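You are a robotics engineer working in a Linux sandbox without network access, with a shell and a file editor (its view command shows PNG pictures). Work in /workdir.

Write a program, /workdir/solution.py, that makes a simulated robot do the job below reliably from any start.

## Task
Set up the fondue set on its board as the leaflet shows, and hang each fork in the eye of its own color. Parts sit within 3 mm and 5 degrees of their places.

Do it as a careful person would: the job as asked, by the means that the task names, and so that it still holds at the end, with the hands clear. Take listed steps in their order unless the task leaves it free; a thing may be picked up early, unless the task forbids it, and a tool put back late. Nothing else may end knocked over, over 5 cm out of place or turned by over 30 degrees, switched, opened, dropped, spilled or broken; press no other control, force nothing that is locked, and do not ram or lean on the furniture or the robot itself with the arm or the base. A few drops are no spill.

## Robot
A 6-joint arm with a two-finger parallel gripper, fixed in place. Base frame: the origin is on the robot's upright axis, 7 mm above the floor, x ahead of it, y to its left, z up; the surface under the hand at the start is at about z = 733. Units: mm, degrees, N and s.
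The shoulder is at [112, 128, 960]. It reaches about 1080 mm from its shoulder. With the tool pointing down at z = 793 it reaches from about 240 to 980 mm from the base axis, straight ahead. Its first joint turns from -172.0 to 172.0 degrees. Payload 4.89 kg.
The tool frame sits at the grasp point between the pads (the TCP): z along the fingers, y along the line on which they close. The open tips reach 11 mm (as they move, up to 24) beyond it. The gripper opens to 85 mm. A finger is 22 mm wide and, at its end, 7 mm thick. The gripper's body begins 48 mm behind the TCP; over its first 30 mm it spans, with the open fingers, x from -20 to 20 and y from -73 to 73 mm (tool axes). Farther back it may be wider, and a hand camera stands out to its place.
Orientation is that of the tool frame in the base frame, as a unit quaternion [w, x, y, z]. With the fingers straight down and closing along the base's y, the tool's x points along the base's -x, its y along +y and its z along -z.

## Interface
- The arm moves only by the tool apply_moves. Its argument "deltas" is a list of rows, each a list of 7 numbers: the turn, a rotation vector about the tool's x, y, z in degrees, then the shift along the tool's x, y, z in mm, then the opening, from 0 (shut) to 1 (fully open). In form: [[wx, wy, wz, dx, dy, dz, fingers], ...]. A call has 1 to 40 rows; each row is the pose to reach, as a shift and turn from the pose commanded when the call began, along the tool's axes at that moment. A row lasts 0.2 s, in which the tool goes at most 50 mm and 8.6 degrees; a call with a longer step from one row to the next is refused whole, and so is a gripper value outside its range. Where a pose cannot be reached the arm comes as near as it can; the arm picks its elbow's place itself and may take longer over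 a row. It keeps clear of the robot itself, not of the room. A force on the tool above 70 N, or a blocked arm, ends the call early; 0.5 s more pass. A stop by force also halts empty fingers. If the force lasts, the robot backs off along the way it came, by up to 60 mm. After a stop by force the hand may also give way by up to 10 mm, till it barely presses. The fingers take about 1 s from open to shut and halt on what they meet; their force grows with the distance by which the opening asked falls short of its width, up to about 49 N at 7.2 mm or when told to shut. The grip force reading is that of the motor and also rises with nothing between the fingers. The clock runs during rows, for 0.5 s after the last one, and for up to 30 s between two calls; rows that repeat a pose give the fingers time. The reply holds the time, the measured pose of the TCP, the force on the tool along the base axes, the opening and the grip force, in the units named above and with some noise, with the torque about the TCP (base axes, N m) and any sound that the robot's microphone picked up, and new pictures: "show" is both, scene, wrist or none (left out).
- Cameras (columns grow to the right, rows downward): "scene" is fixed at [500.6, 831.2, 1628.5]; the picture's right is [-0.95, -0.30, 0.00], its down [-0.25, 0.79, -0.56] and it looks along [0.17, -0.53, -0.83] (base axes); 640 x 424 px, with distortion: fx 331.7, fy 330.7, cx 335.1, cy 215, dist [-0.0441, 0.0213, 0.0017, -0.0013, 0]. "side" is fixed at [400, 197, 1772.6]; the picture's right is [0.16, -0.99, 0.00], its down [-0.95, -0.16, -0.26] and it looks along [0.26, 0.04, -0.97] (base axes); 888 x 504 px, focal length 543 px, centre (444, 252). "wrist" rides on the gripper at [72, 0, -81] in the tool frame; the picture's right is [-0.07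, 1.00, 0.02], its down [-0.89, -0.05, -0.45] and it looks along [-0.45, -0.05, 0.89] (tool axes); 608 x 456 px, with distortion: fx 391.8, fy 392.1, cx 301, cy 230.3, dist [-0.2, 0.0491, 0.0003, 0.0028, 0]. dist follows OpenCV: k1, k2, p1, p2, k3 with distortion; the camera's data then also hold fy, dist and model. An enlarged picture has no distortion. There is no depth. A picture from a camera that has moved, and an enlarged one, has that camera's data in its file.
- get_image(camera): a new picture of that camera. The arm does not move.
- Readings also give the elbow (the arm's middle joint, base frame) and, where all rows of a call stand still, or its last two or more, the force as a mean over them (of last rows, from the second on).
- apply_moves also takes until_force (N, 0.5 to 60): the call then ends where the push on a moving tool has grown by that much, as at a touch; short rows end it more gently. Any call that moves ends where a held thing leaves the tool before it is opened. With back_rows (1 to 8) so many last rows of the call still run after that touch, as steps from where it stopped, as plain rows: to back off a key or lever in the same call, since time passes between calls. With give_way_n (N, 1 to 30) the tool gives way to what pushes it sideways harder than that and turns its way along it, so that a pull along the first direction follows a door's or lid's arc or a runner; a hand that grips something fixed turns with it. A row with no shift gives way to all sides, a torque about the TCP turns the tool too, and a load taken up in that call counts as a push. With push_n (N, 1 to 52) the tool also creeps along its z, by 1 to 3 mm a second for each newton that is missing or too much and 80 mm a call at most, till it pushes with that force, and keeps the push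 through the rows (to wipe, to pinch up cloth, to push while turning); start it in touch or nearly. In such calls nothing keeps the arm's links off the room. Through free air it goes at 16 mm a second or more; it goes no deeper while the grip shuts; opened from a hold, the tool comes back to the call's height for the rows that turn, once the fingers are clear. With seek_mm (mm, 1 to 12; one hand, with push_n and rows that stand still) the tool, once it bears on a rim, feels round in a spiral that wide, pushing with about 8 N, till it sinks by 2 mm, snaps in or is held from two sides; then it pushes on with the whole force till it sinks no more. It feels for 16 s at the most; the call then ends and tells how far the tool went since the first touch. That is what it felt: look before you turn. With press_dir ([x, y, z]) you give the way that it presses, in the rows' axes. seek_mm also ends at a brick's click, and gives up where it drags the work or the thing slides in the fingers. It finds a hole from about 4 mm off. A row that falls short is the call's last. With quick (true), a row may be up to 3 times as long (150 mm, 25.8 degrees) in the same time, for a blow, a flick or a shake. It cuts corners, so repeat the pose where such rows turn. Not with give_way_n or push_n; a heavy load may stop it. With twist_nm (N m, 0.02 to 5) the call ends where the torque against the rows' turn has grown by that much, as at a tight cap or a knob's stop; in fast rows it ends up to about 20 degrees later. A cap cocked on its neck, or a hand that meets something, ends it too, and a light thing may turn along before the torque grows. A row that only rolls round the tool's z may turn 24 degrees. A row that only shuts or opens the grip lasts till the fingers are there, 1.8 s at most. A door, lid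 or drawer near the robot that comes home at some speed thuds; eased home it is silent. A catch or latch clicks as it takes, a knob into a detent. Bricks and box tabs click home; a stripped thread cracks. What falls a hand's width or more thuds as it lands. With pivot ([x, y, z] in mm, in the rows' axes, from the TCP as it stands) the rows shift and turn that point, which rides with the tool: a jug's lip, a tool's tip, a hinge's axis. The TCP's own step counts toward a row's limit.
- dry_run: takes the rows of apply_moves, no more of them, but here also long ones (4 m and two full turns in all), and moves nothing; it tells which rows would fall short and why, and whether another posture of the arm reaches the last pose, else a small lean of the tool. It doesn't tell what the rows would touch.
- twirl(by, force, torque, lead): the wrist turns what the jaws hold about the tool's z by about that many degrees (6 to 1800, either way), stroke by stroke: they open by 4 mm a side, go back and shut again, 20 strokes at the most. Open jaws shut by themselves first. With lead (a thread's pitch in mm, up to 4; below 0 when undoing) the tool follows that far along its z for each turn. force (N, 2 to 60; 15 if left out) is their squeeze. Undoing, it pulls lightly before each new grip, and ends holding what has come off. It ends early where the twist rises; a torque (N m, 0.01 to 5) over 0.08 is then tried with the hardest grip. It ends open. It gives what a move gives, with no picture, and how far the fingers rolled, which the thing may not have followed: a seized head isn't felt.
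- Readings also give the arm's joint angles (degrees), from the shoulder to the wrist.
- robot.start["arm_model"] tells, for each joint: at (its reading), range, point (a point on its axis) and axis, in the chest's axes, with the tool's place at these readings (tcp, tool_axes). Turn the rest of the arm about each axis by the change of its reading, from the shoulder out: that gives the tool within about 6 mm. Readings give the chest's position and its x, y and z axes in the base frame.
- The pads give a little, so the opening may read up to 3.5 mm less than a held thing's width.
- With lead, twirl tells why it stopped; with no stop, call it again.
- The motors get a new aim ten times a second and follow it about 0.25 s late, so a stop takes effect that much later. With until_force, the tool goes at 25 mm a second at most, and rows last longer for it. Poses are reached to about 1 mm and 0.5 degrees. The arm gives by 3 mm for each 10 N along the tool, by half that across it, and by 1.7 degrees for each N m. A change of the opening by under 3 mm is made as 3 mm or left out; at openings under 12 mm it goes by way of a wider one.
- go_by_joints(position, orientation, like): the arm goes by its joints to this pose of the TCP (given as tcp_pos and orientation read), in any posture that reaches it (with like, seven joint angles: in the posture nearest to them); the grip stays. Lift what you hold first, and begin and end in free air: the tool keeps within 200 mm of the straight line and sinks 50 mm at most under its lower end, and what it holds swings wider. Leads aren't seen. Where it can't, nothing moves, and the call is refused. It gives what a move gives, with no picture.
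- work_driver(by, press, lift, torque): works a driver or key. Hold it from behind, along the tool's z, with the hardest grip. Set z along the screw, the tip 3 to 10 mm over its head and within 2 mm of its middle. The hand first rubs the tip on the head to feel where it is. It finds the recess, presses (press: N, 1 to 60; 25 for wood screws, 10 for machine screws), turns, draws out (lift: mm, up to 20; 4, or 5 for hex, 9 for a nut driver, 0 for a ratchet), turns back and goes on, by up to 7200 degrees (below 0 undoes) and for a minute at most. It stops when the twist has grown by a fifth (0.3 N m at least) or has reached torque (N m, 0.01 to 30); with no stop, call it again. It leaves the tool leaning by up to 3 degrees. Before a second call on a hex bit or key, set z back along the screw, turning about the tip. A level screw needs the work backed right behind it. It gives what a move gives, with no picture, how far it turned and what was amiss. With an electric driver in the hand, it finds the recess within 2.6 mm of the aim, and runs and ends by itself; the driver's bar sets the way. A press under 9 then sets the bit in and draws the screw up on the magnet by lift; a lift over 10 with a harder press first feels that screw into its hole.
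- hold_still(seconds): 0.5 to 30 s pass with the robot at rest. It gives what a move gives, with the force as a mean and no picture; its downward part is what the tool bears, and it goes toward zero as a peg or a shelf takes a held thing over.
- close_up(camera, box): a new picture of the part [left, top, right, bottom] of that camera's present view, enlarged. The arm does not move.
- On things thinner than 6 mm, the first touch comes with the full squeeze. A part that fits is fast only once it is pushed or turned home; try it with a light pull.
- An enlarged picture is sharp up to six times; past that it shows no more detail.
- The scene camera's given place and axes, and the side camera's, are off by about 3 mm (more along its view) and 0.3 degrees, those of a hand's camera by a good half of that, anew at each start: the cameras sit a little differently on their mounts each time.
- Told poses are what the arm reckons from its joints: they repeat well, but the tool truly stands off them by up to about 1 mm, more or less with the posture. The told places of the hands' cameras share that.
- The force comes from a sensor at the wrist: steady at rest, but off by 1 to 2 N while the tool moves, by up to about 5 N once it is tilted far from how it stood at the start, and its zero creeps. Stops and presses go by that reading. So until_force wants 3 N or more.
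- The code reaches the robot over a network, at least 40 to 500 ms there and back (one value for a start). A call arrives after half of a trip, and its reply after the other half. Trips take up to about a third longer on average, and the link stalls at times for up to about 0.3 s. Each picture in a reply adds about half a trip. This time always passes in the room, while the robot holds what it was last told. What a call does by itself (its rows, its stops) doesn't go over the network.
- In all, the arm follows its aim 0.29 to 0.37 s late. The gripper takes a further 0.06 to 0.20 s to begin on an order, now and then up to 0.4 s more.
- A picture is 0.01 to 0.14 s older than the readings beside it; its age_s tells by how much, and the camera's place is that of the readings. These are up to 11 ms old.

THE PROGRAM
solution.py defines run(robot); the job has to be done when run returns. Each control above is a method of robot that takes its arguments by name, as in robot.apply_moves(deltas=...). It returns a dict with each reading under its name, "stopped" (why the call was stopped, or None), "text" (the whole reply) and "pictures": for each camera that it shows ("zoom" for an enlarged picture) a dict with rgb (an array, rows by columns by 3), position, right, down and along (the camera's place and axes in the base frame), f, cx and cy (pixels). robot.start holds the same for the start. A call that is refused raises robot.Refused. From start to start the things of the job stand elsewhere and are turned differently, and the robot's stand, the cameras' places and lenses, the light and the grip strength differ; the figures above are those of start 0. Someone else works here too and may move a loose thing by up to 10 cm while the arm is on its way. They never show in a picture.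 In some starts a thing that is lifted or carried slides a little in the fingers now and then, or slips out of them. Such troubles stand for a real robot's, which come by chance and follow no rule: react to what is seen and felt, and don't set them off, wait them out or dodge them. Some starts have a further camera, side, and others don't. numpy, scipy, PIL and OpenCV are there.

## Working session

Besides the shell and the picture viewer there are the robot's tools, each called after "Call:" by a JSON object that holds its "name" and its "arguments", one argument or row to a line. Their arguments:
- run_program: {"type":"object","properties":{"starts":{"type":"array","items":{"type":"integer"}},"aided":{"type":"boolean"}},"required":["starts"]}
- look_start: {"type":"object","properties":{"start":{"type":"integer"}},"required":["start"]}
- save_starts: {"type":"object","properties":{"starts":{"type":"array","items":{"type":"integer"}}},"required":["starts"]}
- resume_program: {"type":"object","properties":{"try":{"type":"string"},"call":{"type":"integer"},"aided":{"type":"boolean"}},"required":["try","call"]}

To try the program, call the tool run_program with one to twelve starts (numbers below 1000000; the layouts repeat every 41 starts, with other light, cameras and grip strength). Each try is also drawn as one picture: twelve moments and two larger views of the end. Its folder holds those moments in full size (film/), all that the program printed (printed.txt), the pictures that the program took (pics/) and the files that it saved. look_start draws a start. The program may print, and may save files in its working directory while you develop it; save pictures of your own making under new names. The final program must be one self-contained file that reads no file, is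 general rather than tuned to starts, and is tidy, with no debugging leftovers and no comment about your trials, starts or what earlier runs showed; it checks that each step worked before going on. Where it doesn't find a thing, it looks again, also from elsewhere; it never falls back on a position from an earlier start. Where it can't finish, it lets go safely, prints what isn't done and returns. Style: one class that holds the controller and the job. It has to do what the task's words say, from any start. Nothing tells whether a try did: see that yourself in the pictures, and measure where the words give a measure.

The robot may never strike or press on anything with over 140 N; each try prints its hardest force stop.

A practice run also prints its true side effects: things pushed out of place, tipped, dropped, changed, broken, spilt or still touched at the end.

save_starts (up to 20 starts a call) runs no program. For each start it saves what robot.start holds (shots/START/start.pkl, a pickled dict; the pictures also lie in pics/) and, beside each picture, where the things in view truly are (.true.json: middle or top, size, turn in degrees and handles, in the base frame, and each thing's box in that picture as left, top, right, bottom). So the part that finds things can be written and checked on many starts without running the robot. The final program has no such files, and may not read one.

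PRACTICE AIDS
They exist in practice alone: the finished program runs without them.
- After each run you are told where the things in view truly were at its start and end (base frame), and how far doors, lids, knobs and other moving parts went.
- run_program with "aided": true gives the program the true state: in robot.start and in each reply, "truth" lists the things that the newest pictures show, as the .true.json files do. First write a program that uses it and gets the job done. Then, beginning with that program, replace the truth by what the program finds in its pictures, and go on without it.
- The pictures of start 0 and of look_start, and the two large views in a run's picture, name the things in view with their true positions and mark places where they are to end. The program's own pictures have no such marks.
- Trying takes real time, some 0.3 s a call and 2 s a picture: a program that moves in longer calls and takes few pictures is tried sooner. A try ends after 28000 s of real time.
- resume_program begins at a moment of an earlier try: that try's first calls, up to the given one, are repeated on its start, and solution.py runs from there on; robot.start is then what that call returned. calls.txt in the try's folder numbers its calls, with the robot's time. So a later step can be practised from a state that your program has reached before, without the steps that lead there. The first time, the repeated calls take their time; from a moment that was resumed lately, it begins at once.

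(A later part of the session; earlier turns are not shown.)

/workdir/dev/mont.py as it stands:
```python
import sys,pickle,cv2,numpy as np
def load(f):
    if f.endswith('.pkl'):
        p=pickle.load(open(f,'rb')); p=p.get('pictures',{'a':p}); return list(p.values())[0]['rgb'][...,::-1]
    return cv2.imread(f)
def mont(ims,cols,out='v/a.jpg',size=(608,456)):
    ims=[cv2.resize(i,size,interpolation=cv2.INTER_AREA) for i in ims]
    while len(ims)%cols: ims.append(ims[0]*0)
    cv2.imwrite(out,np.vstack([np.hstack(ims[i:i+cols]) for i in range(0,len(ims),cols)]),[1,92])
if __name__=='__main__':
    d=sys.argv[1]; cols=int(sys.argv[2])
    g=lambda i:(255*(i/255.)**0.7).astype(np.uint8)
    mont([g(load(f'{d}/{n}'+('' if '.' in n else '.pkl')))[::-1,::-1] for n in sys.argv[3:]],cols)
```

```bash
cd /workdir && cat src/4_fit.py src/5_search.py
```

```text
    # ------------------------------------------------------------------ fitting shapes to views

    def tone_map(self, view, tone):
        """How well each pixel of a view matches a tone, from 0 to 1."""
        if tone not in view.maps:
            smooth = cv2.GaussianBlur(view.rgb.astype(np.float32), (0, 0), 0.8)
            hue, saturation, value = cv2.split(cv2.cvtColor(smooth, cv2.COLOR_RGB2HSV))
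            level = max(float(np.percentile(value[::4, ::4], 65)), 40)
            if tone == "rgb":
                result = smooth / level
            elif tone == "vivid":
                result = np.max([self.tone_map(view, colour) for colour in self.COLOURS], 0)
            elif tone == "edge":
                slope = np.linalg.norm(np.gradient(smooth / level, axis=(0, 1)), axis=(0, 3))
                width = int(2 * view.lens[0, 0] / abs(view.pose[2, 3] - self.table)) | 1
                result = np.clip(cv2.dilate(slope, np.ones((width, width))) / 0.05 - 0.3, 0, 1)
            elif tone in self.SHADES:
                if tone == "dark":              # on wood, the parts stand out by being dull
                    value = value * (1 + saturation)
                    level = max(float(np.percentile(value[::4, ::4], 65)), 40)
                around = cv2.blur(cv2.dilate(cv2.blur(value, (5, 5)), np.ones((61, 61))), (61, 61))
                share = value / np.clip(around, 0.6 * level, 1.1 * level)
                none, full = self.SHADES[tone]
                result = (np.clip((share - none) / (full - none), 0, 1)
                          * np.clip((0.55 - saturation) / 0.2, 0, 1))
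            else:
                middle, width, least = self.HUES[tone]
                result = (np.clip(3 - 3 * np.abs(self.wrapped(hue - middle)) / width, 0, 1)
                          * np.clip((saturation - least) / 0.15, 0, 1)
                          * np.clip((value * saturation / level - 0.08) / 0.08, 0, 1))
            view.maps[tone] = result.astype(np.float32)
        return view.maps[tone]

    def paint(self, view, camera, bodies):
        """A picture of the bodies, given as (shape, corners), with a number for each tone."""
        polygons, depths, tones = [], [], []
        size = np.array(view.usable.shape[::-1])
        for shape, corners in bodies:
            flat = self.project(view, corners, camera)[shape.faces]
            local = self.apply(self.inverse(camera), corners)[shape.faces]
            shown = (self.facing(flat) & (local[..., 2].min(1) > 10)
                     & np.all((flat.max(1) > 0) & (flat.min(1) < size), 1))
            polygons.extend((flat[shown] * 16).round().astype(np.int32))
            depths.extend(np.linalg.norm(local[shown].mean(1), axis=1))
            tones.extend(shape.tones[shown].tolist())
        labels = np.zeros(view.usable.shape, np.uint8)
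        for i in np.argsort(depths)[::-1]:
            cv2.fillConvexPoly(labels, polygons[i], tones[i], cv2.LINE_8, 4)
        return labels

    @staticmethod
    def facing(quads):
        a, b = quads[:, 2] - quads[:, 0], quads[:, 3] - quads[:, 1]
        return a[:, 0] * b[:, 1] - a[:, 1] * b[:, 0] < -1e-6

    def outline(self, view, camera, shape, corners, others):
        """Points along the visible outline of a shape, with their outward normals."""
        flat = self.project(view, corners, camera)
        front = self.facing(flat[shape.faces])
        left, right = front[shape.edges[:, 2]], front[shape.edges[:, 3]]
        chosen = (left != right) | (shape.creases & left)
        ends = np.where(left[:, None], shape.edges[:, :2], shape.edges[:, 1::-1])[chosen]
        spans = flat[ends[:, 1]] - flat[ends[:, 0]]
        lengths = np.minimum(np.linalg.norm(spans, axis=1), 2000)
        total = np.cumsum(lengths)
        spacing = np.clip(lengths.sum() / 300, 1.5, 5)
        marks = np.arange(spacing / 2, lengths.sum() - 1e-3, spacing)
        edge = np.searchsorted(total, marks)
        share = (1 - (total[edge] - marks) / lengths[edge])[:, None]
        ends = ends[edge]
        points = corners[ends[:, 0]] * (1 - share) + corners[ends[:, 1]] * share
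        pixels = self.project(view, points, camera)
        normals = spans[edge, ::-1] * (-1, 1) / np.linalg.norm(spans[edge], axis=1, keepdims=True)
        tones = shape.tones[shape.edges[chosen, 2]][edge]
        labels = self.paint(view, camera, [(shape, corners), *others])
        keep = self.sample(labels, (pixels - 1.2 * normals).round()) == tones
        for offset in (2, 3.5):
            keep &= (shape.creases[chosen][edge]
                     | (self.sample(labels, (pixels + offset * normals).round()) != tones))
        if self.board is not None:
            keep &= ~self.behind_board(camera[:3, 3], points)
        for offset in (-4, 4):
            keep &= self.sample(view.usable, (pixels + offset * normals).round()) > 0
        return Record(ends=ends[keep], share=share[keep], pixels=pixels[keep],
                      normals=normals[keep], tones=tones[keep], spacing=spacing)

    def behind_board(self, eye, points):
        """Which points the board's edge hides from an eye."""
        depths = self.table + 16 * self.scale - points[:, 2:]
        crossings = points + (eye - points) * depths / (eye[2] - points[:, 2:])
        return (depths[:, 0] > 5) & self.on_board(crossings)

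    def find_edges(self, view, line, reach):
        """For each point of an outline: how far off the picture's edge lies, and its strength."""
        steps = np.arange(-int(reach) - 4, int(reach) + 5)
        spots = line.pixels[:, None] + steps[:, None] * line.normals[:, None]
        along = line.normals[:, None, ::-1] * (1.2, -1.2)
        colours = sum(self.sample(self.tone_map(view, "rgb"), spots + side * along)
                      for side in (-1, 0, 1)) / 3
        slope = np.gradient(colours, axis=1)
        strength = np.linalg.norm(slope, axis=2)
        weight = np.ones_like(strength)
        for index in np.unique(line.tones):
            rows, tone = line.tones == index, self.TONES[index]
            if tone == "dark":
                strength[rows] = np.maximum(np.gradient(colours[rows].max(2), axis=1), 0) * 1.5
            elif tone != "steel":
                match = self.sample(self.tone_map(view, tone), spots[rows])
                weight[rows] = np.clip(0.1 + np.roll(match, 2, 1)
                                       - 0.7 * np.roll(match, -3, 1), 0.02, 1)
        usable = ndimage.minimum_filter1d(self.sample(view.usable, spots.round()), 7, axis=1)
        before, after = np.roll(strength, 1, 1), np.roll(strength, -1, 1)
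        peaks = (strength >= before) & (strength > after) & (np.abs(steps) <= reach) & (usable > 0)
        rated = strength * weight * peaks
        best = np.arange(len(spots)), np.argmax(np.sqrt(rated) * np.exp(-(steps / reach) ** 2), 1)
        curve = np.maximum(2 * strength[best] - before[best] - after[best], 1e-6)
        fraction = np.clip((after[best] - before[best]) / (2 * curve), -0.5, 0.5)
        return steps[best[1]] + fraction, rated[best]

    def adjust(self, views, shape, model, spread, reaches, others=()):
        """Finds the numbers with which a model's outline lies on the edges in the views.

        The model turns the numbers into the shape's corners and the cameras' poses. The numbers
        are expected within spread of zero, and edges are sought over the reaches (mm) in turn.
        """
        spread = np.asarray(spread, float)
        basis = np.diag(spread)[spread > 0]
        state = np.zeros(len(basis))
        nothing = Record(values=0 * spread, support=0.0, supports=[0.0] * len(views),
                         seen=[0.0] * len(views))

        def offsets(state):
            corners, cameras = model(state @ basis)
            return np.concatenate([
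                np.sum((self.project(view, corners[line.ends[:, 0]] * (1 - line.share)
                                     + corners[line.ends[:, 1]] * line.share, camera)
                        - line.pixels) * line.normals, 1)
                for view, camera, line in zip(views, cameras, lines)])

        for reach in reaches:
            corners, cameras = model(state @ basis)
            lines = [self.outline(view, camera, shape, corners, others)
                     for view, camera in zip(views, cameras)]
            counts = [len(line.pixels) for line in lines]
            if sum(counts) < 12:
                return nothing
            sizes = [max(self.pixel_size(view, corners.mean(0)), 0.04) for view in views]
            found, strength = np.concatenate(
                [self.find_edges(view, line, np.clip(reach / size, 2.5, 60))
                 for view, line, size in zip(views, lines, sizes) if len(line.pixels)], axis=1)
            size = np.repeat(sizes, counts)
            trust = (np.clip(strength / 0.05 - 0.1, 0, 1)       # a view's points err together
                     * np.minimum(30 / np.repeat(counts, counts), 1))
            probe = offsets(state)
            slopes = np.stack([offsets(state + 1e-3 * unit) - probe
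                               for unit in np.eye(len(state))], 1) / 1e-3
            change = np.zeros_like(state)
            for slack in (1, 0.6, 0.4, 0.3, 0.25):
                misfit = found - slopes @ change
                weight = trust / (1 + (misfit / np.maximum(slack * reach / size, 0.7)) ** 2) ** 2
                weighted = slopes.T * weight / (1 + 0.15 / size) ** 2
                normal = weighted @ slopes + np.eye(len(state))
                change = np.linalg.solve(normal, weighted @ found - state)
            state = state + change
        good = (np.abs(found - slopes @ change) < 0.8 + 0.3 / size) & (strength > 0.02)
        return Record(values=state @ basis, support=good.mean(),
                      supports=[part.mean() if len(part) else 0.0
                                for part in np.split(good, np.cumsum(counts)[:-1])],
                      seen=[len(line.pixels) * line.spacing * size
                            for line, size in zip(lines, sizes)])

    def body(self, kind, pose):
        shape = self.shapes[kind]
        return shape, self.apply(pose, shape.corners * self.scale)

    def fit(self, views, kind, pose, spread, reaches, others=(), axes=None):
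        """Refines a part's pose by shifts and turns, within spread, along the given axes."""
        if axes is None:
            axes = self.pose(pose[:3, 3])
        local = self.inverse(axes) @ pose

        def moved(values):
            return axes @ self.pose(values[:3], values[3:]) @ local

        def model(values):
            return self.body(kind, moved(values))[1], [view.pose for view in views]

        result = self.adjust(views, self.shapes[kind], model, spread, reaches, others)
        result.pose = moved(result.values)
        return result

    # ------------------------------------------------------------------ finding things in views

    def probes(self, kind, upright=True):
        """Groups of (tone, wanted, points): where a thing shows a tone and where it does not."""
        def circle(radius, height, count=12):
            return radius * self.direction(np.arange(count) * 360 / count + 15) + height * Z

        grid = self.box_corners
        if kind.endswith("fork"):
            colour = kind.split()[0]
            return [(colour, True, grid((0, -3, 3), (0,), (28, 5, 16, 40, 51))),
                    (colour, False, grid((-16, 16), (0,), (10, 28, 46))),
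                    (colour, False, grid((0,), (0,), (-10, -14))),
                    (colour, False, grid((0,), (0,), (66, 70))),
                    ("edge", True, grid((0,), (0,), range(-70, -15, 9)))]
        if kind == "leg" and not upright:
            return [("dark", True, grid((0, -9, 9), (0,), (68, 56, 44))),
                    ("dark", True, grid((0, -9, 9), (0,), (4, 16, 28))),
                    ("dark", False, grid((-19, 19), (0,), (8, 40, 72))),
                    ("dark", False, grid((0, -9, 9), (0,), (-7, 87)))]
        if kind == "eyes":
            return [(colour, wanted, eye + circle(radius, 0, 8))
                    for wanted, radius in ((True, 9.5), (False, 22))
                    for colour, eye in zip(self.colours, self.EYES)]
        if kind == "leaflet":
            def sheet(*spots):
                return [(u, v * 0.5, v * 0.866) for u, v in spots]
            return [("red", True, sheet((88, 60), (88, 34), (77, 48), (102, 48))),
                    ("red", True, sheet((-107, 72), (-54, 146), (43, 152))),
                    ("wood", True, sheet((123, 68), (123, 28), (67, 74), (-162, 212), (-96, 24))),
                    ("light", True, sheet((25, 56), (175, 48), (-25, 48), (-167, 48), (167, 80),
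                                          (40, 18), (163, 24), (-15, 160), (-150, 162)))]
        return {
            "board": [("wood", True, grid((10, -105, 50), (0, -70, 70), (16,))),
                      ("wood", False, np.r_[grid((-90, 0, 90), (-115, 115), (0,)),
                                            grid((-150, 150), (-50, 50), (0,))]),
                      ("vivid", True, [eye + x * X for eye in self.EYES for x in (-8, 8)]),
                      ("dark", True, [self.SEAT + r * self.direction(angle) + 28 * Z
                                      for angle in self.SOCKETS for r in (44, 52, 60)])],
            "cup": [("edge", True, circle(25.5, 28, 20)), ("edge", False, circle(52, 16)),
                    ("black", False, circle(21, 22)), ("vivid", False, circle(18, 22))],
            "cover": [("dark", True, circle(23, 17)), ("light", True, circle(3, 17, 4)),
                      ("dark", False, circle(36, 12))],
            "ring": [("dark", True, circle(52, 8, 20)), ("dark", False, circle(36, 8)),
                     ("dark", False, circle(68, 8))],
            "pot": [("red", True, circle(56, 55)), ("red", False, circle(84, 50)),
                    ("red", True, grid((80, 95, 108, 118), (0,), (50,))),
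                    ("red", False, grid((100, 115), (-22, 22), (50,)))],
            "lid": [("dark", True, circle(5, 33, 4)), ("red", True, circle(55, 10)),
                    ("red", False, circle(70, 9))],
            "leg": [("black", True, grid((0, -9, 9), (0,), (66, 52))),
                    ("dark", True, grid((0, -9, 9), (0,), (38, 24))),
                    ("black", False, grid((-20, 20), (0,), (50, 75))),
                    ("black", False, grid((-6, 6), (-12, 12), (78,))),
                    ("black", False, grid((-9, 9), (0,), (92,)))]}[kind]

    def anchored(self, kind, rest, size):
        """Where the first probe is on a thing that lies as in rest, and all probes from there."""
        probes = [(tone, wanted, self.apply(rest, np.multiply(points, size)))
                  for tone, wanted, points in self.probes(kind, rest[2, 2] > 0.7)]
        anchor = probes[0][2][0]
        return anchor, [(tone, wanted, points - anchor) for tone, wanted, points in probes]

    def rate(self, views, probes, spots, turns=np.eye(3)):
        """How well the probes match with a thing at each spot and turn (a matrix), from 0 to 1."""
        scores = np.ones(len(spots))
        for tone, wanted, points in probes:
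            live = scores > 0.1
            turned = points @ (turns if turns.ndim == 2 else turns[live]).swapaxes(-1, -2)
            places = spots[live, None] + turned
            hits = seen = 0
            for view in views:
                pixels = self.project(view, places)
                usable = self.sample(view.usable, pixels)
                match = self.sample(self.tone_map(view, tone), pixels)
                hits = hits + ((match if wanted else 1 - match) * usable).sum(1)
                seen = seen + usable.sum(1)
            scores[live] *= hits / np.maximum(seen, 0.7 * len(points))
            scores[~live] = 0
        return scores

    def showing(self, views, tone, spots, least):
        """The spots at which the views show a tone."""
        probes = [(tone, True, np.zeros((1, 3)))]
        return np.concatenate([some[self.rate(views, probes, some) > least]
                               for some in np.array_split(spots, len(spots) // 50000 + 1)])

    @staticmethod
    def matrices(turns):
        return Rotation.from_rotvec(turns, degrees=True).as_matrix()

    def scan(self, views, kind, rest, centre, radius, size=None):
        """The likeliest poses, with their scores, of a thing that lies on the table as in rest."""
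        grid = {"board": 8, "leaflet": 10, "pot": 6, "lid": 5, "cup": 2}.get(kind, 3)
        stride = 360 if kind in self.ROUND else 4 if kind in ("board", "eyes", "leaflet") else 10
        anchor, probes = self.anchored(kind, rest, size or self.scale)
        steps = np.arange(-radius, radius + grid, grid)
        spots = np.meshgrid(centre[0] + steps, centre[1] + steps, self.table + anchor[2])
        spots = np.stack(spots, -1).reshape(-1, 3)
        spots = spots[np.abs(np.hypot(*(spots - self.arm.base)[:, :2].T) - 750) < 470]
        if size is None:
            spots = spots[(np.hypot(*(spots - centre)[:, :2].T) < radius) & ~self.off_limits(spots)]
        spots = self.showing(views, probes[0][0], spots, 0.4)
        turns = np.arange(0, 360, stride)
        table = np.array([self.rate(views, probes, spots, self.matrices(a * Z)) for a in turns])
        scores, turns = table.max(0), turns[table.argmax(0)]
        around = self.box_corners(*[np.linspace(-1, 1, 7)] * 3)
        found = []
        count, apart = (18, 9) if kind == "leg" and rest[2, 2] > 0.7 else (6, 12 + 3 * grid)
        if kind == "cup":                       # its probes also answer to other things
            count += radius // 35
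        while len(found) < count and len(spots) and scores.max() > 0.1:
            best = scores.argmax()
            near = spots[best] + around * (grid, grid, 0)
            swung = turns[best] * Z + around * (0, 0, stride % 360)
            fine = self.rate(views, probes, near, self.matrices(swung))
            weights = (fine / fine.max()) ** 20
            pose = self.pose(np.average(near, 0, weights), np.average(swung, 0, weights))
            found.append((fine.max(), pose @ self.pose(-anchor) @ rest))
            scores[np.linalg.norm(spots - spots[best], axis=1) < apart] = 0
        return sorted(found, key=lambda item: -item[0])

    def rummage(self, views, kind, centre, radius):
        """The likeliest poses, with their scores, of a part at any height and slant."""
        slim = kind.endswith(self.SLIM)
        rest = self.turn(90 * slim * X)
        anchor, probes = self.anchored(kind, rest, self.scale)
        spots = self.random.uniform((-radius, -radius, 0), (radius, radius, 200),
                                    (20 * radius ** 2, 3))
        spots += (*centre[:2], self.table)
        spots = spots[(np.hypot(*(spots - centre)[:, :2].T) < radius) & ~self.off_limits(spots)]
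        spots = self.showing(views, probes[0][0], spots, 0.55)
        if not len(spots):
            return []
        spots = self.random.choice(spots, 60000)
        turns = (self.matrices(self.random.uniform(0, 360, spots.shape) * Z)
                 @ self.matrices(self.random.standard_t(2, spots.shape) * (25, 20, 0)))
        best = np.argsort(-self.rate(views, probes, spots, turns))[:300]
        spots, turns = spots[best], turns[best]
        for spread in np.geomspace(5, 0.7, 10):
            moves = self.random.normal(0, spread, (2, 30, 3)) * (np.arange(30) > 0)[:, None]
            spots = (spots[:, None] + moves[0]).reshape(-1, 3)
            turns = (turns[:, None] @ self.matrices(2.5 * moves[1])).reshape(-1, 3, 3)
            scores = self.rate(views, probes, spots, turns)
            best = np.arange(0, len(spots), 30) + scores.reshape(-1, 30).argmax(1)
            spots, turns, scores = spots[best], turns[best], scores[best]
        middles, found = spots - turns @ anchor, []
        while len(found) < 8 and scores.max() > 0.15:
            best = scores.argmax()
            pose = self.pose(middles[best])
            pose[:3, :3] = turns[best]
            found.append((0.85 * scores[best], pose @ rest))
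            scores[np.linalg.norm(middles - middles[best], axis=1) < 7] = 0
        return found

    def veiled(self, view, kind, bodies):
        """The view as the probes of a kind see it when they make little of the known bodies."""
        labels, maps = self.paint(view, view.pose, bodies), {}
        width = int(3 * view.lens[0, 0] / abs(view.pose[2, 3] - self.table)) | 1
        for tone, _, _ in self.probes(kind):
            shade = {"black": "dark", "light": "steel"}.get(tone, tone)
            alike = labels > 0 if tone == "edge" else labels == self.TONES.index(shade)
            veil = cv2.dilate(alike.astype(np.float32), np.ones((width, width)))
            maps[tone] = self.tone_map(view, tone) * (1 - 0.6 * veil)
        return Record(**{**vars(view), "maps": maps})

    def detect(self, views, kind, spots, spread, others):
        """Fits of a kind of part to likely spots, given as (score, pose), each with a new score."""
        found = []
        for score, pose in spots:
            fit = self.fit(views, kind, pose, spread, (6, 4, 3, 2, 1),
                           others + self.holder(kind, pose),
                           self.pose(pose[:3, 3], self.heading(pose[:3, 0]) * Z))
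            fit.match, fit.score = score, score * fit.support ** 2
            found.append(fit)
        return found

    def holder(self, kind, pose):
        """The slot of the rack, which hides the foot of a leg that stands in it."""
        racked = kind == "leg" and pose[2, 2] > 0.9 and 3 < pose[2, 3] - self.table < 8
        return [self.body("slot", pose)] if racked else []

    def off_limits(self, points):
        """Which points lie off the table or behind the leaflet."""
        off = self.on_table(points) < -40 if self.borders else np.zeros(len(points), bool)
        if self.leaflet:
            x, y, _ = self.apply(self.inverse(self.leaflet.pose), points).T
            off |= (y > 0) & (np.abs(x) < 200 * self.leaflet.size + 0.3 * y) | (y < -520)
        return off

    def fit_sized(self, views, kind, pose, size, spread, reaches, trim=(0, 0)):
        """Fits a thing's place, heading and size; with trim, also the camera's place and aim."""
        shape = self.shapes[kind]

        def unpack(values):
            return (pose @ self.pose(values[:3], values[3] * Z), size + values[4],
                    self.pose(values[5:8], values[8:]))

        def model(values):
            place, scale, change = unpack(values)
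            return self.apply(place, shape.corners * scale), [view.pose @ change for view in views]

        spread = np.r_[spread, np.repeat(trim, 3)]
        result = self.adjust(views, shape, model, spread, reaches)
        result.pose, result.size, result.trim = unpack(result.values)
        return result

    def spot_leaflet(self, views):
        found = [(score, size, pose) for size in (0.96, 1.01, 1.06, 1.11)
                 for score, pose in self.scan(views, "leaflet", np.eye(4), self.board[:3, 3], 450,
                                              size)[:1] if score > 0.25]
        fits = [(score, self.fit_sized(views, "leaflet", pose, size, (15, 15, 0, 5, 0.06),
                                       (10, 6, 4, 2))) for score, size, pose in found]
        return max(fits, key=lambda item: item[0] * item[1].support, default=(0, None))[1]

    def spot_board(self, view, centre, radius):
        fits = [self.fit_sized([view], "board", pose, self.scale, (8, 8, 2, 4, 0.02),
                               (10, 6, 4, 2, 1.5))
                for _, pose in self.scan([view], "board", np.eye(4), centre, radius)[:3]]
        return max((fit for fit in fits if fit.support > 0.6), key=lambda fit: fit.support,
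                   default=None)

    def read_eyes(self, views):
        """The colours of the eyes, in the order of EYES."""
        ring = 9.5 * self.direction(np.arange(0, 360, 30))

        def match(eye, colour):
            points = self.apply(self.board, (eye + ring) * self.scale)
            return sum(self.sample(self.tone_map(view, colour), self.project(view, points)).mean()
                       for view in views)

        return max(itertools.permutations(self.COLOURS),
                   key=lambda order: sum(map(match, self.EYES, order)))
```

```bash
cd /workdir && cat src/7_look.py
```

```text
    # ------------------------------------------------------------------ looking around

    def sized(self, pose):
        """A pose within the set, brought from the nominal size to the true one."""
        return self.shifted(pose, pose[:3, 3] * (self.scale - 1))

    def middle(self, part, pose=None):
        corners = self.body(part.kind, part.pose if pose is None else pose)[1]
        return (corners.min(0) + corners.max(0)) / 2

    def known(self, *without):
        return [part for part in self.parts
                if part.pose is not None and not any(part is other for other in without)]

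    def bodies(self, *without):
        """The shapes of the board and of the parts whose places are known."""
        return [self.body("board", self.board),
                *(self.body(part.kind, part.pose) for part in self.known(*without))]

    def look(self, points, margin, swings, height=270, slant=18):
        """Views of some points by the hand's camera, from several sides."""
        views = []
        for swing in swings:
            self.travel(self.viewpoint(np.mean(points, 0), swing, height, slant), self.FULL_GAP)
            views.append(self.close_up(points, margin))
        return views

    def board_guesses(self):
        """Rough poses of the board: from the fixed cameras, then from a sweep of the hand's."""
        ahead = self.arm.base + 600 * X
        for camera in self.fixed:
            yield self.spot_board(self.picture(camera), ahead, 900)
        start = self.bearing(self.aim[:3, 3])
        for swing in (0, 25, 50, -20):
            spot = self.arm.base + 480 * self.direction(start + swing)
            self.travel(self.hand_pose((*spot[:2], self.table + 420), start + swing))
            yield self.spot_board(self.picture(), ahead, 900)

    def find_board(self):
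        """A fit of the board, and the views from which it was made."""
        for guess in filter(None, self.board_guesses()):
            views = self.look(self.body("board", guess.pose)[1], 25, (-70, 70, 0), 270, 20)
            rough = self.spot_board(views[-1], guess.pose[:3, 3], 130)
            if rough is not None:
                fit = self.fit_sized(views, "board", rough.pose, rough.size, (8, 8, 10, 2, 0.03),
                                     (10, 6, 4, 2, 1, 0.7), (2, 0.2))
                if min(fit.supports) > 0.6:
                    return fit, views
        raise RuntimeError("the board was not found")

    def track_board(self):
        """Sees whether the board has been pushed, and if so, follows it with all that is on it."""
        views = self.look(self.body("board", self.board)[1], 110, (-60, 60), 300)
        riders = [part for part in self.parts if part.placed]

        def fit_from(pose, play, reaches):
            move = pose @ self.inverse(self.board)
            return self.fit(views, "board", pose, (play, play, 0, 0, 0, play / 2), reaches,
                            [self.body(part.kind, move @ part.pose) for part in riders])

        unmoved = fit_from(self.board, 0.3, (1.5, 1))
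        if unmoved.support > 0.7:
            return
        spots = self.scan(views, "eyes", np.eye(4), self.board[:3, 3], 250)
        rough = [fit_from(pose, 8, (10, 6, 4, 2)) for _, pose in [(0, self.board), *spots]]
        best = max((fit_from(fit.pose, 2, (3, 2, 1, 0.7)) for fit in rough),
                   key=lambda fit: fit.support)
        if best.support > max(unmoved.support + 0.15, 0.55):
            for part in riders:
                part.pose = best.pose @ self.inverse(self.board) @ part.pose
            self.board = best.pose

    def calibrate(self):
        """Measures the board, the table's height and the cameras' mounts; returns overviews."""
        def adopt(fit):
            self.board, self.scale, self.table = fit.pose, fit.size, fit.pose[2, 3]

        def refit(trim):
            fit = self.fit_sized(views, "board", self.board, self.scale, (8, 8, 10, 2, 0.03),
                                 (8, 5, 3, 2, 1, 0.7), trim)
            if fit.support < 0.65:
                raise RuntimeError("the views of the board do not agree")
            adopt(fit)
            remount(fit.trim)

        def remount(change):
            self.trim["wrist"] = self.trim["wrist"] @ change
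            for view in views:
                view.pose = view.pose @ change

        first, views = self.find_board()
        adopt(first)
        self.colours = self.read_eyes(views)
        self.shapes["board"], self.seats = self.board_shape(self.colours), self.all_seats()
        overviews = self.overview()
        views += overviews
        refit((2, 0.2))
        bare = Record(**vars(overviews[0]))
        bare.usable = np.ones_like(bare.usable)
        pads = self.fit_sized([bare], "pads", bare.tool, 1, np.zeros(5), (8, 6, 4, 2, 1), (4, 0))
        if pads.support > 0.7:                  # only the fingers tell the camera's height
            along = self.mount[2, :3]
            remount(self.pose(along * (along @ pads.trim[:3, 3])))
            refit((0, 0.1))
        self.align_fixed_cameras()
        return overviews

    def overview(self):
        """Views of the whole work area from high above."""
        centre = self.board[:3, 3]
        frame = self.pose(centre + 380 * Z, self.bearing(centre) * Z)
        views = []
        stations = ((-190, -230, -12, -12), (-100, -200, -70, 0), (50, -230, -12, -5),
                    (50, 20, 0, -5), (-190, 20, 0, -12), (-190, 270, 13, -12),
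                    (50, 270, 13, -5), (80, 440, 22, 8), (-60, 440, 22, 5))
        for x, y, heading, tilt in stations:
            pose = self.drawn_in(frame @ self.hand_pose((x, y, 0), heading, tilt))
            if pose is not None and min(self.room(pose, self.FULL_GAP, self.obstacles())) > 15:
                self.travel(pose, self.FULL_GAP)
                views.append(self.picture())
        return views

    def survey(self, views, *without):
        """Notes where the loose parts lie."""
        self.overviews = views
        for part in self.known(*without):
            part.pose = part.pose if part.placed else None
        for fallen, kind in itertools.product((False, True), self.SEARCH_ORDER):
            self.identify(self.loose(kind, fallen), views, self.board[:3, 3], 680)

    def explore(self):
        """Finds the board, the leaflet, the parts, the table's borders and other tall things."""
        overviews = self.calibrate()
        views = overviews + [self.picture(camera) for camera in self.trim if camera != "wrist"]
        self.leaflet = self.spot_leaflet(views)
        self.survey(overviews)
        spots = [self.middle(part) for part in self.known()]
        spots += list(self.apply(self.board, self.box_corners((-110, 110), (-80, 80), (0,))))
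        heading = self.bearing(self.board[:3, 3]) - 90
        if self.leaflet:
            pose, size = self.leaflet.pose, self.leaflet.size
            heading = self.heading(pose[:, 0])
            spots += list(self.apply(pose, [180 * X, -180 * X]))
            self.scenery = self.apply(pose, self.surfaces["leaflet"] * size)
        self.scenery = np.r_[self.scenery, self.tall_things(views)]
        self.find_borders(views, spots, heading - 90)

    def table_edge(self, views, spots, normal, margin):
        """The clearest edge more than a margin beyond the spots: its clarity and its offset."""
        along = np.cross(Z, normal)
        offsets = np.sort(spots @ normal)[-2] + np.arange(margin, 480, 3)
        lengths = np.linspace(*np.sort(spots @ along)[[1, -2]], 40)
        grid = offsets[:, None, None] * normal + lengths[:, None] * along + self.table * Z
        hits, seen = 0, 20
        for view in views:
            pixels = self.project(view, grid)
            colours = self.sample(self.tone_map(view, "rgb"), pixels)
            usable = ndimage.minimum_filter1d(self.sample(view.usable, pixels), 5, axis=0)
            slopes = np.gradient(colours, axis=0) * usable[..., None]
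            slopes /= np.maximum(np.linalg.norm(slopes, axis=2, keepdims=True), 0.04)
            hits, seen = hits + np.linalg.norm(slopes.sum(1), axis=1), seen + usable.sum(1)
        clarity = hits / seen
        return clarity.max(), offsets[np.argmax(clarity > 0.85 * clarity.max())] + 3

    def find_borders(self, views, spots, front):
        """Notes the table's edges around the spots; a wall may stand behind each of its ends."""
        sides = [self.direction(front + turn + np.arange(0, 360, 90)) for turn in range(-30, 31)]
        edges = [[self.table_edge(views, spots, *side) for side in zip(four, (8, 90, 8, 90))]
                 for four in sides]
        best = np.argmax(np.sum(np.array(edges)[..., 0] ** 2, 1))
        for side, (normal, (clarity, edge)) in enumerate(zip(sides[best], edges[best])):
            last, shows = np.max(spots @ normal), clarity > 0.5
            self.borders.append((normal, edge if shows and side != 2 else last + 30))
            if side % 2:
                self.fences.append((normal, edge + 5 if shows else last + 400))

    def align_fixed_cameras(self):
        """Corrects the fixed cameras' poses on the board; those that see it badly are left out."""
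        for camera in list(self.fixed):
            view = self.close_up(self.body("board", self.board)[1], 25, camera)
            fit = self.fit_sized([view], "board", self.board, self.scale, np.zeros(5),
                                 (18, 12, 8, 4, 2, 1), (4, 0.35))
            self.trim[camera] = self.trim[camera] @ fit.trim
            if fit.support < 0.6:
                self.fixed.remove(camera)

    def tall_things(self, views):
        """Points on tall coloured things that are no parts of the set."""
        steps = np.arange(-750, 750, 7)
        spots = self.board[:3, 3] + self.box_corners(steps, steps, (0,))
        spots = spots[cKDTree(self.obstacles()[:, :2]).query(spots[:, :2])[0] > 45]
        seen = hits = 0
        for view in views:
            marks = [self.tone_map(view, colour) > 0.05 for colour in self.COLOURS]
            own = self.paint(view, view.pose, self.bodies()) >= self.TONES.index("vivid")
            foreign = (np.any([mark * (mark.mean() < 0.15) for mark in marks], 0)
                       & ~ndimage.binary_dilation(own, iterations=5)).astype(np.uint8)
            for height in (45, 70, 95):
                pixels = self.project(view, spots + height * Z)
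                usable = self.sample(view.usable, pixels).astype(int)
                seen, hits = seen + usable, hits + usable * self.sample(foreign, pixels)
        column = self.box_corners((-6, 6), (-6, 6), range(20, 125, 8))
        return (spots[(seen >= 6) & (hits > 0.7 * seen), None] + column).reshape(-1, 3)

    def rests(self, kind):
        """How a kind of part lies at first and how after a fall, each with its pose's play."""
        if kind.endswith("fork"):
            rests = [(self.pose(20.5 * Z, 90 * X), (5, 5, 2, 3, 0, 8)),
                     (self.pose(6.5 * Z, 90 * X), (5, 5, 0.2, 0.2, 0, 8))]
        elif kind == "leg":
            rests = [(self.pose(5 * Z), (5, 5, 0, 0.3, 0, 12)),
                     (self.pose(), (5, 5, 0, 0.3, 0, 12)),
                     (self.pose(3 * Z, 90 * X), (5, 5, 0.2, 0.2, 0.2, 10)),
                     (self.pose(12 * Z, 90 * X, 90 * Z), (5, 5, 0.2, 0.2, 0.2, 10)),
                     (self.pose(19 * Z, 90 * X), (5, 5, 3, 6, 3, 10)),
                     (self.pose(28 * Z, 90 * X, 90 * Z), (5, 5, 1, 1, 1, 10))]
        else:
            turn = 0 if kind in self.ROUND else 8
            rests = [(self.pose(), (5, 5, 0, 0, 0, turn)),
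                     (self.pose(16 * Z), (5, 5, 4, 6, 6, turn))]
        return [(self.sized(rest), play) for rest, play in rests]

    def candidates(self, parts, views, centre, radius):
        """Fits to all that might be one of some like parts, around a place."""
        kind, others, found = parts[0].kind, self.bodies(*parts), []
        veiled = [self.veiled(view, kind, others) for view in views] if parts[0].fallen else views
        for rest, play in self.rests(kind):
            spots = self.scan(veiled, kind, rest, centre, radius)
            found += self.detect(views, kind, spots, play, others)
            if not parts[0].fallen:
                return found
        found, free = self.borne(parts[0], views, found), (5, 5, 5, 10, 10, 10)
        if views is not self.overviews:
            spots = self.rummage(veiled, kind, centre, radius)
            spots += [(0.5, part.pose) for part in parts if part.pose is not None]
            spots += [(0.6, self.home(seat) @ change) for seat in self.seats
                      if seat.kind == kind and not seat.done
                      and np.linalg.norm((self.home(seat)[:3, 3] - centre)[:2]) < radius
                      for change in [np.eye(4), *self.tippings()]]
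            found += self.borne(parts[0], views, self.detect(views, kind, spots, free, others))
            spots = [(0.9 * fit.match, fit.pose @ change) for change in self.lookalikes(kind)
                     for fit in sorted(found, key=lambda fit: fit.score)[-1:]]
            found += self.borne(parts[0], views, self.detect(views, kind, spots, free, others))
        return found

    def borne(self, part, views, fits):
        """The fits, marked down where the part floats, sinks in, is overturned or hardly shows."""
        tree = cKDTree(self.obstacles(without=part))
        for fit in fits:
            points = self.cloud(part, fit.pose)[::5]
            height = np.min(points[:, 2] - 15 * self.on_board(points, -6)) - self.table
            gap = min(height, tree.query(points, distance_upper_bound=40)[0].min() - 4)
            if not self.holder(part.kind, fit.pose):
                whole = self.fit(views, part.kind, fit.pose, np.full(6, 0.01), (1,)).seen
                fit.support *= min(sum(fit.seen) / (0.6 * sum(whole) + 1), 1)
                fit.score = fit.match * fit.support ** 2 / (1 + max(gap / 10, -height / 3, 0) ** 2)
            anchor, probes = self.anchored(part.kind, fit.pose, self.scale)
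            fit.support *= height > -8 and self.rate(views, probes[:1], anchor[None])[0] > 0.1
            fit.pose[2, 3] -= min(height, 0)
            if not part.kind.endswith(self.SLIM):
                fit.score *= 0.7 + 0.3 * fit.pose[2, 2]
        return fits

    def on_board(self, points, margin=0):
        local = self.apply(self.inverse(self.board), points)[..., :2] / self.scale
        return np.all(np.abs(local) < np.add((125, 90), margin), -1)

    def tippings(self):
        return [self.pose(3 * Z, 15 * self.direction(a)) for a in range(0, 360, 45)]

    def lookalikes(self, kind):
        """Changes of a part's pose after which it looks much the same."""
        if kind.endswith("fork"):
            return [self.pose(shift * Z, roll * Z)
                    for shift in (0, 15) for roll in range(0, 180, 30)]
        if kind == "leg":
            return [end @ self.turn(roll * Z) for roll in range(0, 180, 45)
                    for end in (np.eye(4), self.pose(80 * self.scale * Z, 180 * Y))]
        return self.tippings()

    def loose(self, kind, *fallen):
        return [part for part in self.parts
                if part.kind == kind and not part.placed and part.fallen in fallen]

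    def identify(self, parts, views, centre, radius, least=0.25):
        """Renews the poses of some like parts around a place; returns those that were seen.

        At least so large a share of a part's outline has to show in the views.
        """
        def apart(pose, point):
            return 15 if pose is None else np.linalg.norm((pose[:3, 3] - point)[:2])

        def promise(fit):
            return fit.score * 0.4 ** sum(apart(pose, fit.pose[:3, 3]) < 12 for pose in self.decoys)

        if not any(apart(part.pose, centre) < radius for part in parts):
            return []
        fits = [fit for fit in self.candidates(parts, views, centre, radius)
                if fit.support > least and fit.match * fit.support > 0.37 * least]
        seen = []
        for fit in sorted(fits, key=promise, reverse=True):
            stray = seen and apart(seen[0].pose, fit.pose[:3, 3]) > 100
            if parts and not stray and self.vacant(parts, fit.pose):
                part, *parts = sorted(parts, key=lambda part: apart(part.pose, fit.pose[:3, 3]))
                part.pose = fit.pose
                part.fallen = part.fallen and not self.holder(part.kind, part.pose)
                seen.append(part)
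        return seen

    def vacant(self, parts, pose):
        """Whether one of some like parts could be at a pose, given where the other things are."""
        kind, fallen, middle = parts[0].kind, parts[0].fallen, self.middle(parts[0], pose)
        if self.on_board(middle, 4) and not fallen:
            return False
        radius = {"pot": 60, "lid": 55, "ring": 58, "cup": 30, "cover": 30}
        return all(np.linalg.norm((middle - self.middle(other))[:2])
                   > max(radius.get(other.kind, 17), radius.get(kind, 17))
                   for other in self.known(*parts) if other.kind == kind or not fallen)

    def search(self, part, count):
        """Seeks a missing part: by turns where it was missed, around the board and everywhere."""
        part.fallen, centre = True, (part.missed, self.board[:3, 3], None)[count % 3]
        if centre is None:
            self.survey(self.overview())
        else:
            swings = self.random.uniform(-12, 12) + np.array([50, 0, -50])
            self.identify([part], self.look([centre], 300, swings, 360, 24), centre, 220, 0.4)

    def confirm(self, part):
        """Looks closely at a part; returns whether it was seen well, where it was thought to be."""
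        kind, least = part.kind, 0.58 if part.kind == "leg" else 0.45
        centre, corners = self.middle(part), self.body(kind, part.pose)[1]
        swings, slant, margin, radius = np.array([-30, 30]), 18, 40, 60
        if self.holder(kind, part.pose):
            across = self.wrapped(self.heading(part.pose[:, 0]) - self.bearing(centre), 180)
            swings, margin, radius = swings + 0.7 * across, 75, 90
        elif part.fallen:
            swings, slant = self.random.uniform(-12, 12) + np.array([-60, 0, 60]), 26
        views = self.look(corners, margin, swings, slant=slant)
        seen = self.identify(self.loose(kind, part.fallen), views, centre, radius, least)
        if not any(other is part for other in seen):
            self.decoys.append(part.pose)
            part.pose, part.fallen = None, True
            part.missed = centre if part.missed is None else part.missed
            return False
        for other in self.SEARCH_ORDER:
            if other != kind and other.split()[-1] == kind.split()[-1]:
                self.identify(self.loose(other, False), views, centre, 75, least)
        return np.linalg.norm(self.middle(part) - centre) < 0.6 * margin

    def find(self, kind):
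        """A loose part of a kind, whose pose has just been measured; fallen ones come first."""
        loose, searches = self.loose(kind, False, True), 0
        for _ in range(24):
            known = [part for part in loose if part.pose is not None]
            lost = [part for part in loose if part.pose is None and (part.fallen or not known)]
            if lost and (searches < 3 or not known):
                self.search(lost[0], searches)
                searches += 1
                continue
            part = min(known, key=lambda part: (not part.fallen, np.hypot(*part.pose[:2, 3])))
            if self.confirm(part):
                part.missed = None
                return part
        raise LookupError(f"the {kind} was not found")
```

```bash
cd /workdir && cat dev/data.py dev/log_tail.py dev/off_tail.py; ls runs/035_start13 | head -60; ls runs/024_start*/ | head -80
```

```text
import sys,glob,pickle,time; sys.path[:0]=['/workdir','/workdir/dev']
from solution import *; from tr import start
from mont import mont
np.set_printoptions(suppress=True,precision=2,linewidth=200)
STARTS=[3,5,7,12,15,17,18,19,24,28,31,32]
def load(n,run='006'):
    d=pickle.load(open(glob.glob(f'/workdir/runs/{run}_start{n}/data.pkl')[0],'rb'))
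    s=FondueJob(Record(start=start(n),Refused=KeyError)); V={}
    for e in d['log']:
        p=dict(e['picture']); p['rgb']=cv2.imdecode(p['rgb'],1); s.tool,s.gap,s.angles=e['tool'],e['gap'],e['angles']
        V.setdefault(e['tag'].split()[-1],[]).append(s.view_of(e['camera'],p))
    return s,V,d['truth']
def show(v):
    o=v.rgb[...,::-1].copy(); o[v.usable==0]=o[v.usable==0]//2+np.uint8([60,0,0]); return o
def overlay(s,v,shape,corners,cam=None,others=(),o=None):
    o=(255*(v.rgb[...,::-1]/255)**.75).astype(np.uint8).copy() if o is None else o
    L=s.outline(v,v.pose if cam is None else cam,shape,corners,others)
    for p in L.pixels.round().astype(int): o[p[1],p[0]]=(255,255,0); o[p[1],p[0]-1]=(255,255,0)
    return o
def calibrated(n):
    s,V,T=load(n); b=[t for t in T if 'board' in t['name']][0]
    r=s.spot_board(V['board'][0],b['centre'],60); r=s.fit_sized(V["board"][:3]+V["survey"],'board',r.pose,r.size,(8,8,8,2,.03),(10,6,4,2,1,.7),(2,.3))
    s.board,s.scale,s.table=r.pose,r.size,r.pose[2,3]
    for vs in V.values():
        for v in vs:
            if v.camera=='wrist': v.pose=v.pose@r.trim
    return s,V,T
def replay(f):
    import re
    f=sorted(glob.glob('/workdir/runs/'+f))[0] if not f.startswith('/') else f
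    d=pickle.load(open(f,'rb')); global _S
    if '_S' not in globals(): _S=FondueJob(Record(start=start(0),Refused=KeyError))
    s=_S; s.__dict__.update(pickle.loads(d['state'])); s.shapes['board']=s.board_shape(s.colours)
    V=[Record(**dict(v,rgb=cv2.imdecode(v['rgb'],1),usable=cv2.imdecode(v['usable'],0))) for v in d['views']]
    return s,V,d
def crop(s,v,p,mm,img=None,size=120):
    c=s.project(v,p); h=mm/s.pixel_size(v,np.array(p,float)); k=size/2/h
    return cv2.warpAffine(show(v) if img is None else img,np.array([[k,0,size/2-k*c[0]],[0,k,size/2-k*c[1]]]),(size,size),flags=cv2.INTER_CUBIC)
grey=lambda m: cv2.cvtColor((np.clip(m,0,1)*255).astype(np.uint8),cv2.COLOR_GRAY2BGR)
def topmap(s,pts=None,k=.45,marks=()):
    pts=s.obstacles() if pts is None else pts; o=np.full((int(1000*k),int(1400*k),3),255,np.uint8)
    uv=lambda p:(int((1000-p[1])*k),int((1300-p[0])*k))
    for p in pts[np.argsort(pts[:,2])]:
        c=cv2.applyColorMap(np.uint8([[min(255,max(0,p[2]-s.table))]]),cv2.COLORMAP_JET)[0,0].tolist(); cv2.circle(o,uv(p),1,c,-1)
    for p in marks: cv2.circle(o,uv(p),3,(0,0,0),1)
    return o
import __main__; __main__.Refused=KeyError

import pickle, time, sys, traceback
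np.set_printoptions(suppress=True, precision=1, linewidth=200)
class Spy:
    def __init__(s, robot): s.r=robot; s.start=robot.start; s.Refused=robot.Refused; s.truth=robot.start.get('truth') or []; s.n=0; s.time=0; s.log=open('log.txt','w',buffering=1); s.cpu=0
    def __getattr__(s, n):
        def f(**k):
            r=getattr(s.r,n)(**k); s.n+=1; s.time=r.get('time',s.time)
            if r.get('truth'): names={t['name'] for t in r['truth']}; s.truth=[t for t in s.truth if t['name'] not in names]+r['truth']
            if r.get('stopped'): print(f'    #{s.n} stop', r['stopped'][:40 if 'as was asked' in r['stopped'] else 300], r.get('contact_force'), 'gap', r.get('finger_gap'), 'tcp', r.get('tcp_pos'), file=s.log)
            return r
        return f
class Dev(FondueJob):
    def L(s,*a): print(f'#{s.robot.n} t{s.robot.time:.0f} c{time.process_time():.0f}',*a,file=s.robot.log)
    def err(s,kind,P):
        c={'cup':(0,0,14),'cover':(0,0,8.7),'ring':(0,0,8),'pot':(32,0,31.5),'lid':(0,0,19.5),'leg':(0,0,40),'board':(0,0,58)}.get(kind,(0,0,-18))
        T=[t for t in s.robot.truth if t['name'].replace('fondue ','').endswith(kind)]
        if not T or P is None: return '-'
        m=s.apply(P,np.array(c)*s.scale); t=min(T,key=lambda t:np.linalg.norm(t['centre']-m))
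        s.lasterr=np.linalg.norm(m-t['centre'])
        return f"err{m-t['centre']} tilt {s.angle(P[:3,2],Z):.1f}/{t['tilt']} yaw {s.heading(P[:,0]):.0f}/{t['yaw']:.0f}"
    def fit(s,views,kind,pose,*a,**k):
        r=super().fit(views,kind,pose,*a,**k); s.lastviews=views; s.fits=getattr(s,'fits',[])[-30:]+[r]; return r
    def state(s):
        return pickle.dumps({k:v for k,v in s.__dict__.items() if k not in('robot','setbacks','shapes','surfaces','lastviews','fits','shots','overviews')})
    def snap(s,tag,state,views,things,**extra):
        name=f'{s.robot.n:03d}_{tag}'.replace(' ','_'); ims=[]
        for v in views:
            o=(255*(v.rgb[...,::-1]/255)**.75).astype(np.uint8).copy(); o[v.usable==0]=o[v.usable==0]//4*3+np.uint8([50,0,0])
            for kind,P in things:
                if P is None: continue
                for p in s.outline(v,v.pose,*s.body(kind,P),()).pixels.round().astype(int): o[p[1],p[0]]=(255,255,0)
            ims.append(cv2.resize(o,(o.shape[1]*456//o.shape[0],456)))
        if ims: cv2.imwrite(name+'.jpg',np.hstack(ims),[1,88])
        V=[dict(v.__dict__,maps={},rgb=cv2.imencode('.jpg',v.rgb,[1,97,cv2.IMWRITE_JPEG_SAMPLING_FACTOR,cv2.IMWRITE_JPEG_SAMPLING_FACTOR_444])[1],usable=cv2.imencode('.png',v.usable)[1]) for v in views]
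        pickle.dump(dict(state=state,views=V,truth=s.robot.truth,**extra),open(name+'.pkl','wb'))
    def view_of(s,*a):
        for w in getattr(s,'shots',[])[:-10]+s.overviews: w.maps={}
        v=super().view_of(*a); s.shots=getattr(s,'shots',[])[-15:]+[v]; return v
    def calibrate(s):
        s.shots=[]
        try: r=super().calibrate(); s.L('board',s.err('board',s.board),'k %.3f'%s.scale,'table %.1f'%s.table,'trim',s.trim['wrist'][:3,3]); return r
        finally: s.snap('board',s.state(),s.shots[:4],[('board',s.board)])
    def track_board(s):
        s.shots=[]; s.fits=[]; st=s.state(); b=s.board; super().track_board(); s.L('  track',[int(f.support*100) for f in s.fits],s.board is not b and s.err('board',s.board)); s.snap('track',st,s.shots,[('board',s.board)])
    def lay_aside(s,*a):
        s.L('  lay aside'); return super().lay_aside(*a)
    def drag(s,p):
        a=s.middle(p); r=super().drag(p); s.L('  drag',r,s.middle(p)-a); return r
    def press(s,poses,**o):
        super().press(poses,**o); s.L('  press',(s.tool-poses[-1])[:3,3],'tilt %.0f'%s.angle(s.tool[:3,2],-Z),s.force)
    def explore(s):
        super().explore(); s.L('borders',[(round(s.heading(n)),round(o)) for n,o in s.borders],'fences',[round(o) for n,o in s.fences],'scenery',len(s.scenery)); s.snap('explore',s.state(),s.overviews+s.shots[-2:],[])
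    def survey(s,*a):
        st=s.state(); super().survey(*a); s.snap('survey',st,a[0],[(p.kind,p.pose) for p in s.parts])
        s.L('survey missing',[p.kind for p in s.parts if p.pose is None],'leaflet',s.leaflet and round(s.leaflet.support,2),'fixed',s.fixed,'scenery',len(s.scenery),'WRONG',[p.kind for p in s.known() if s.robot.truth and s.err(p.kind,p.pose)!='-' and s.lasterr>8])
    def find(s,kind):
        s.shots=[]; st=s.state(); p=None
        try: p=super().find(kind); s.L('FIND',kind,s.err(kind,p.pose)); return p
        finally: s.snap('find_'+kind,st,s.shots,[(kind,p and p.pose)],kind=kind)
    def plan(s,part,*a,**k):
        g=super().plan(part,*a,**k); s.L('  plan',part.kind,g and 'cost %.0f/%.0f tilt %.0f gap %.0f'%(g.cost,g.total,s.angle(g.pick[:3,2],-Z),g.gap)); return g
    def set_fingers(s,gap):
        super().set_fingers(gap)
        if gap==0: s.shut=s.gap
    def put_down(s,pose):
        p=s.held; super().put_down(pose); s.L('  put down tilt %.0f'%s.angle(p.pose[:3,2],Z),p.pose[:3,3])
    def take(s,part,grip):
        s.shots=[]; s.fits=[]; s.shut=-1
        try: super().take(part,grip)
        finally: s.L('  take',s.fits and np.array(s.fits[-1].supports)*100,s.err(part.kind,part.pose),'gap %.1f/%.1f'%(s.shut,grip.width),s.force); s.snap('take_'+part.kind,s.state(),s.shots,[(part.kind,part.pose)])
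    def measure_grip(s,*a):
        s.shots=[]; s.fits=[]; st=s.state(); e=s.tool@s.grip; g=s.grip; r=super().measure_grip(*a); k=s.held.kind
        s.L('  held slid %.1f'%r,[int(f.support*100) for f in s.fits],'prior',s.err(k,e),'post',s.err(k,s.tool@s.grip)); s.snap('held_'+k,st,s.shots,[(k,s.tool@s.grip)]); return r
    def lower(s,pose,*a,**k):
        r=super().lower(pose,*a,**k); s.L('  lower short %.1f'%r,'xy',((s.tool@s.grip)-pose)[:2,3],'F',s.force); return r
    def examine(s,seat):
        s.shots=[]; s.fits=[]; st=s.state(); part=seat.part
        try: return super().examine(seat)
        finally:
            home=s.board@s.sized(seat.pose); s.L('  examine',part.kind,part.placed,seat.done,[int(f.support*100) for f in s.fits],'off',part.pose is not None and (s.inverse(home)@part.pose)[:3,3],s.err(part.kind,part.pose))
            s.snap('exam_'+part.kind,st,s.shots,[(part.kind,part.pose)],seat=seat,index=[p is part for p in s.parts].index(True))
import builtins
def print(*a,**k):
    builtins.print(*a,**k)
    if not k: JOB.L("SETBACK",*a, traceback.format_exc() if sys.exc_info()[0] not in (None,RuntimeError,LookupError) else "")
def run(robot):
    global JOB
    s=JOB=Dev(Spy(robot))
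    try: s.run()
    finally: s.L('end')
006_find_red_fork.jpg
006_find_red_fork.pkl
012_find_red_fork.jpg
012_find_red_fork.pkl
018_find_red_fork.jpg
018_find_red_fork.pkl
042_survey.jpg
042_survey.pkl
048_find_red_fork.jpg
048_find_red_fork.pkl
072_survey.jpg
072_survey.pkl
078_find_red_fork.jpg
078_find_red_fork.pkl
086_take_red_fork.jpg
086_take_red_fork.pkl
096_find_red_fork.jpg
096_find_red_fork.pkl
103_take_red_fork.jpg
103_take_red_fork.pkl
113_find_red_fork.jpg
113_find_red_fork.pkl
120_take_red_fork.jpg
120_take_red_fork.pkl
135_track.jpg
135_track.pkl
141_find_red_fork.jpg
141_find_red_fork.pkl
145_exam_lid.jpg
145_exam_lid.pkl
151_find_red_fork.jpg
151_find_red_fork.pkl
159_take_red_fork.jpg
159_take_red_fork.pkl
164_held_red_fork.jpg
164_held_red_fork.pkl
176_exam_red_fork.jpg
176_exam_red_fork.pkl
180_find_yellow_fork.jpg
180_find_yellow_fork.pkl
187_take_yellow_fork.jpg
187_take_yellow_fork.pkl
192_held_yellow_fork.jpg
192_held_yellow_fork.pkl
201_exam_yellow_fork.jpg
201_exam_yellow_fork.pkl
205_find_green_fork.jpg
205_find_green_fork.pkl
215_take_green_fork.jpg
215_take_green_fork.pkl
220_held_green_fork.jpg
220_held_green_fork.pkl
229_exam_green_fork.jpg
229_exam_green_fork.pkl
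233_find_blue_fork.jpg
233_find_blue_fork.pkl
242_take_blue_fork.jpg
242_take_blue_fork.pkl
247_held_blue_fork.jpg
247_held_blue_fork.pkl
runs/024_start11/:
027_board.jpg
027_board.pkl
029_explore.jpg
029_explore.pkl
029_survey.jpg
029_survey.pkl
033_find_cup.jpg
033_find_cup.pkl
040_take_cup.jpg
040_take_cup.pkl
045_held_cup.jpg
045_held_cup.pkl
054_exam_cup.jpg
054_exam_cup.pkl
058_find_cover.jpg
058_find_cover.pkl
067_take_cover.jpg
067_take_cover.pkl
072_held_cover.jpg
072_held_cover.pkl
083_exam_cover.jpg
083_exam_cover.pkl
087_find_leg.jpg
087_find_leg.pkl
094_take_leg.jpg
094_take_leg.pkl
099_held_leg.jpg
099_held_leg.pkl
110_exam_leg.jpg
110_exam_leg.pkl
114_find_leg.jpg
114_find_leg.pkl
122_take_leg.jpg
122_take_leg.pkl
127_held_leg.jpg
127_held_leg.pkl
135_exam_leg.jpg
135_exam_leg.pkl
139_find_leg.jpg
139_find_leg.pkl
147_take_leg.jpg
147_take_leg.pkl
152_held_leg.jpg
152_held_leg.pkl
163_exam_leg.jpg
163_exam_leg.pkl
167_find_ring.jpg
167_find_ring.pkl
176_take_ring.jpg
176_take_ring.pkl
183_track.jpg
183_track.pkl
195_find_ring.jpg
195_find_ring.pkl
199_exam_leg.jpg
199_exam_leg.pkl
205_find_ring.jpg
205_find_ring.pkl
215_take_ring.jpg
215_take_ring.pkl
220_held_ring.jpg
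220_held_ring.pkl
230_exam_ring.jpg
230_exam_ring.pkl
234_find_pot.jpg
234_find_pot.pkl
241_take_pot.jpg
241_take_pot.pkl
246_held_pot.jpg
246_held_pot.pkl
261_track.jpg
261_track.pkl
265_exam_pot.jpg
265_exam_pot.pkl
269_find_lid.jpg
269_find_lid.pkl
278_take_lid.jpg
278_take_lid.pkl
283_held_lid.jpg
```

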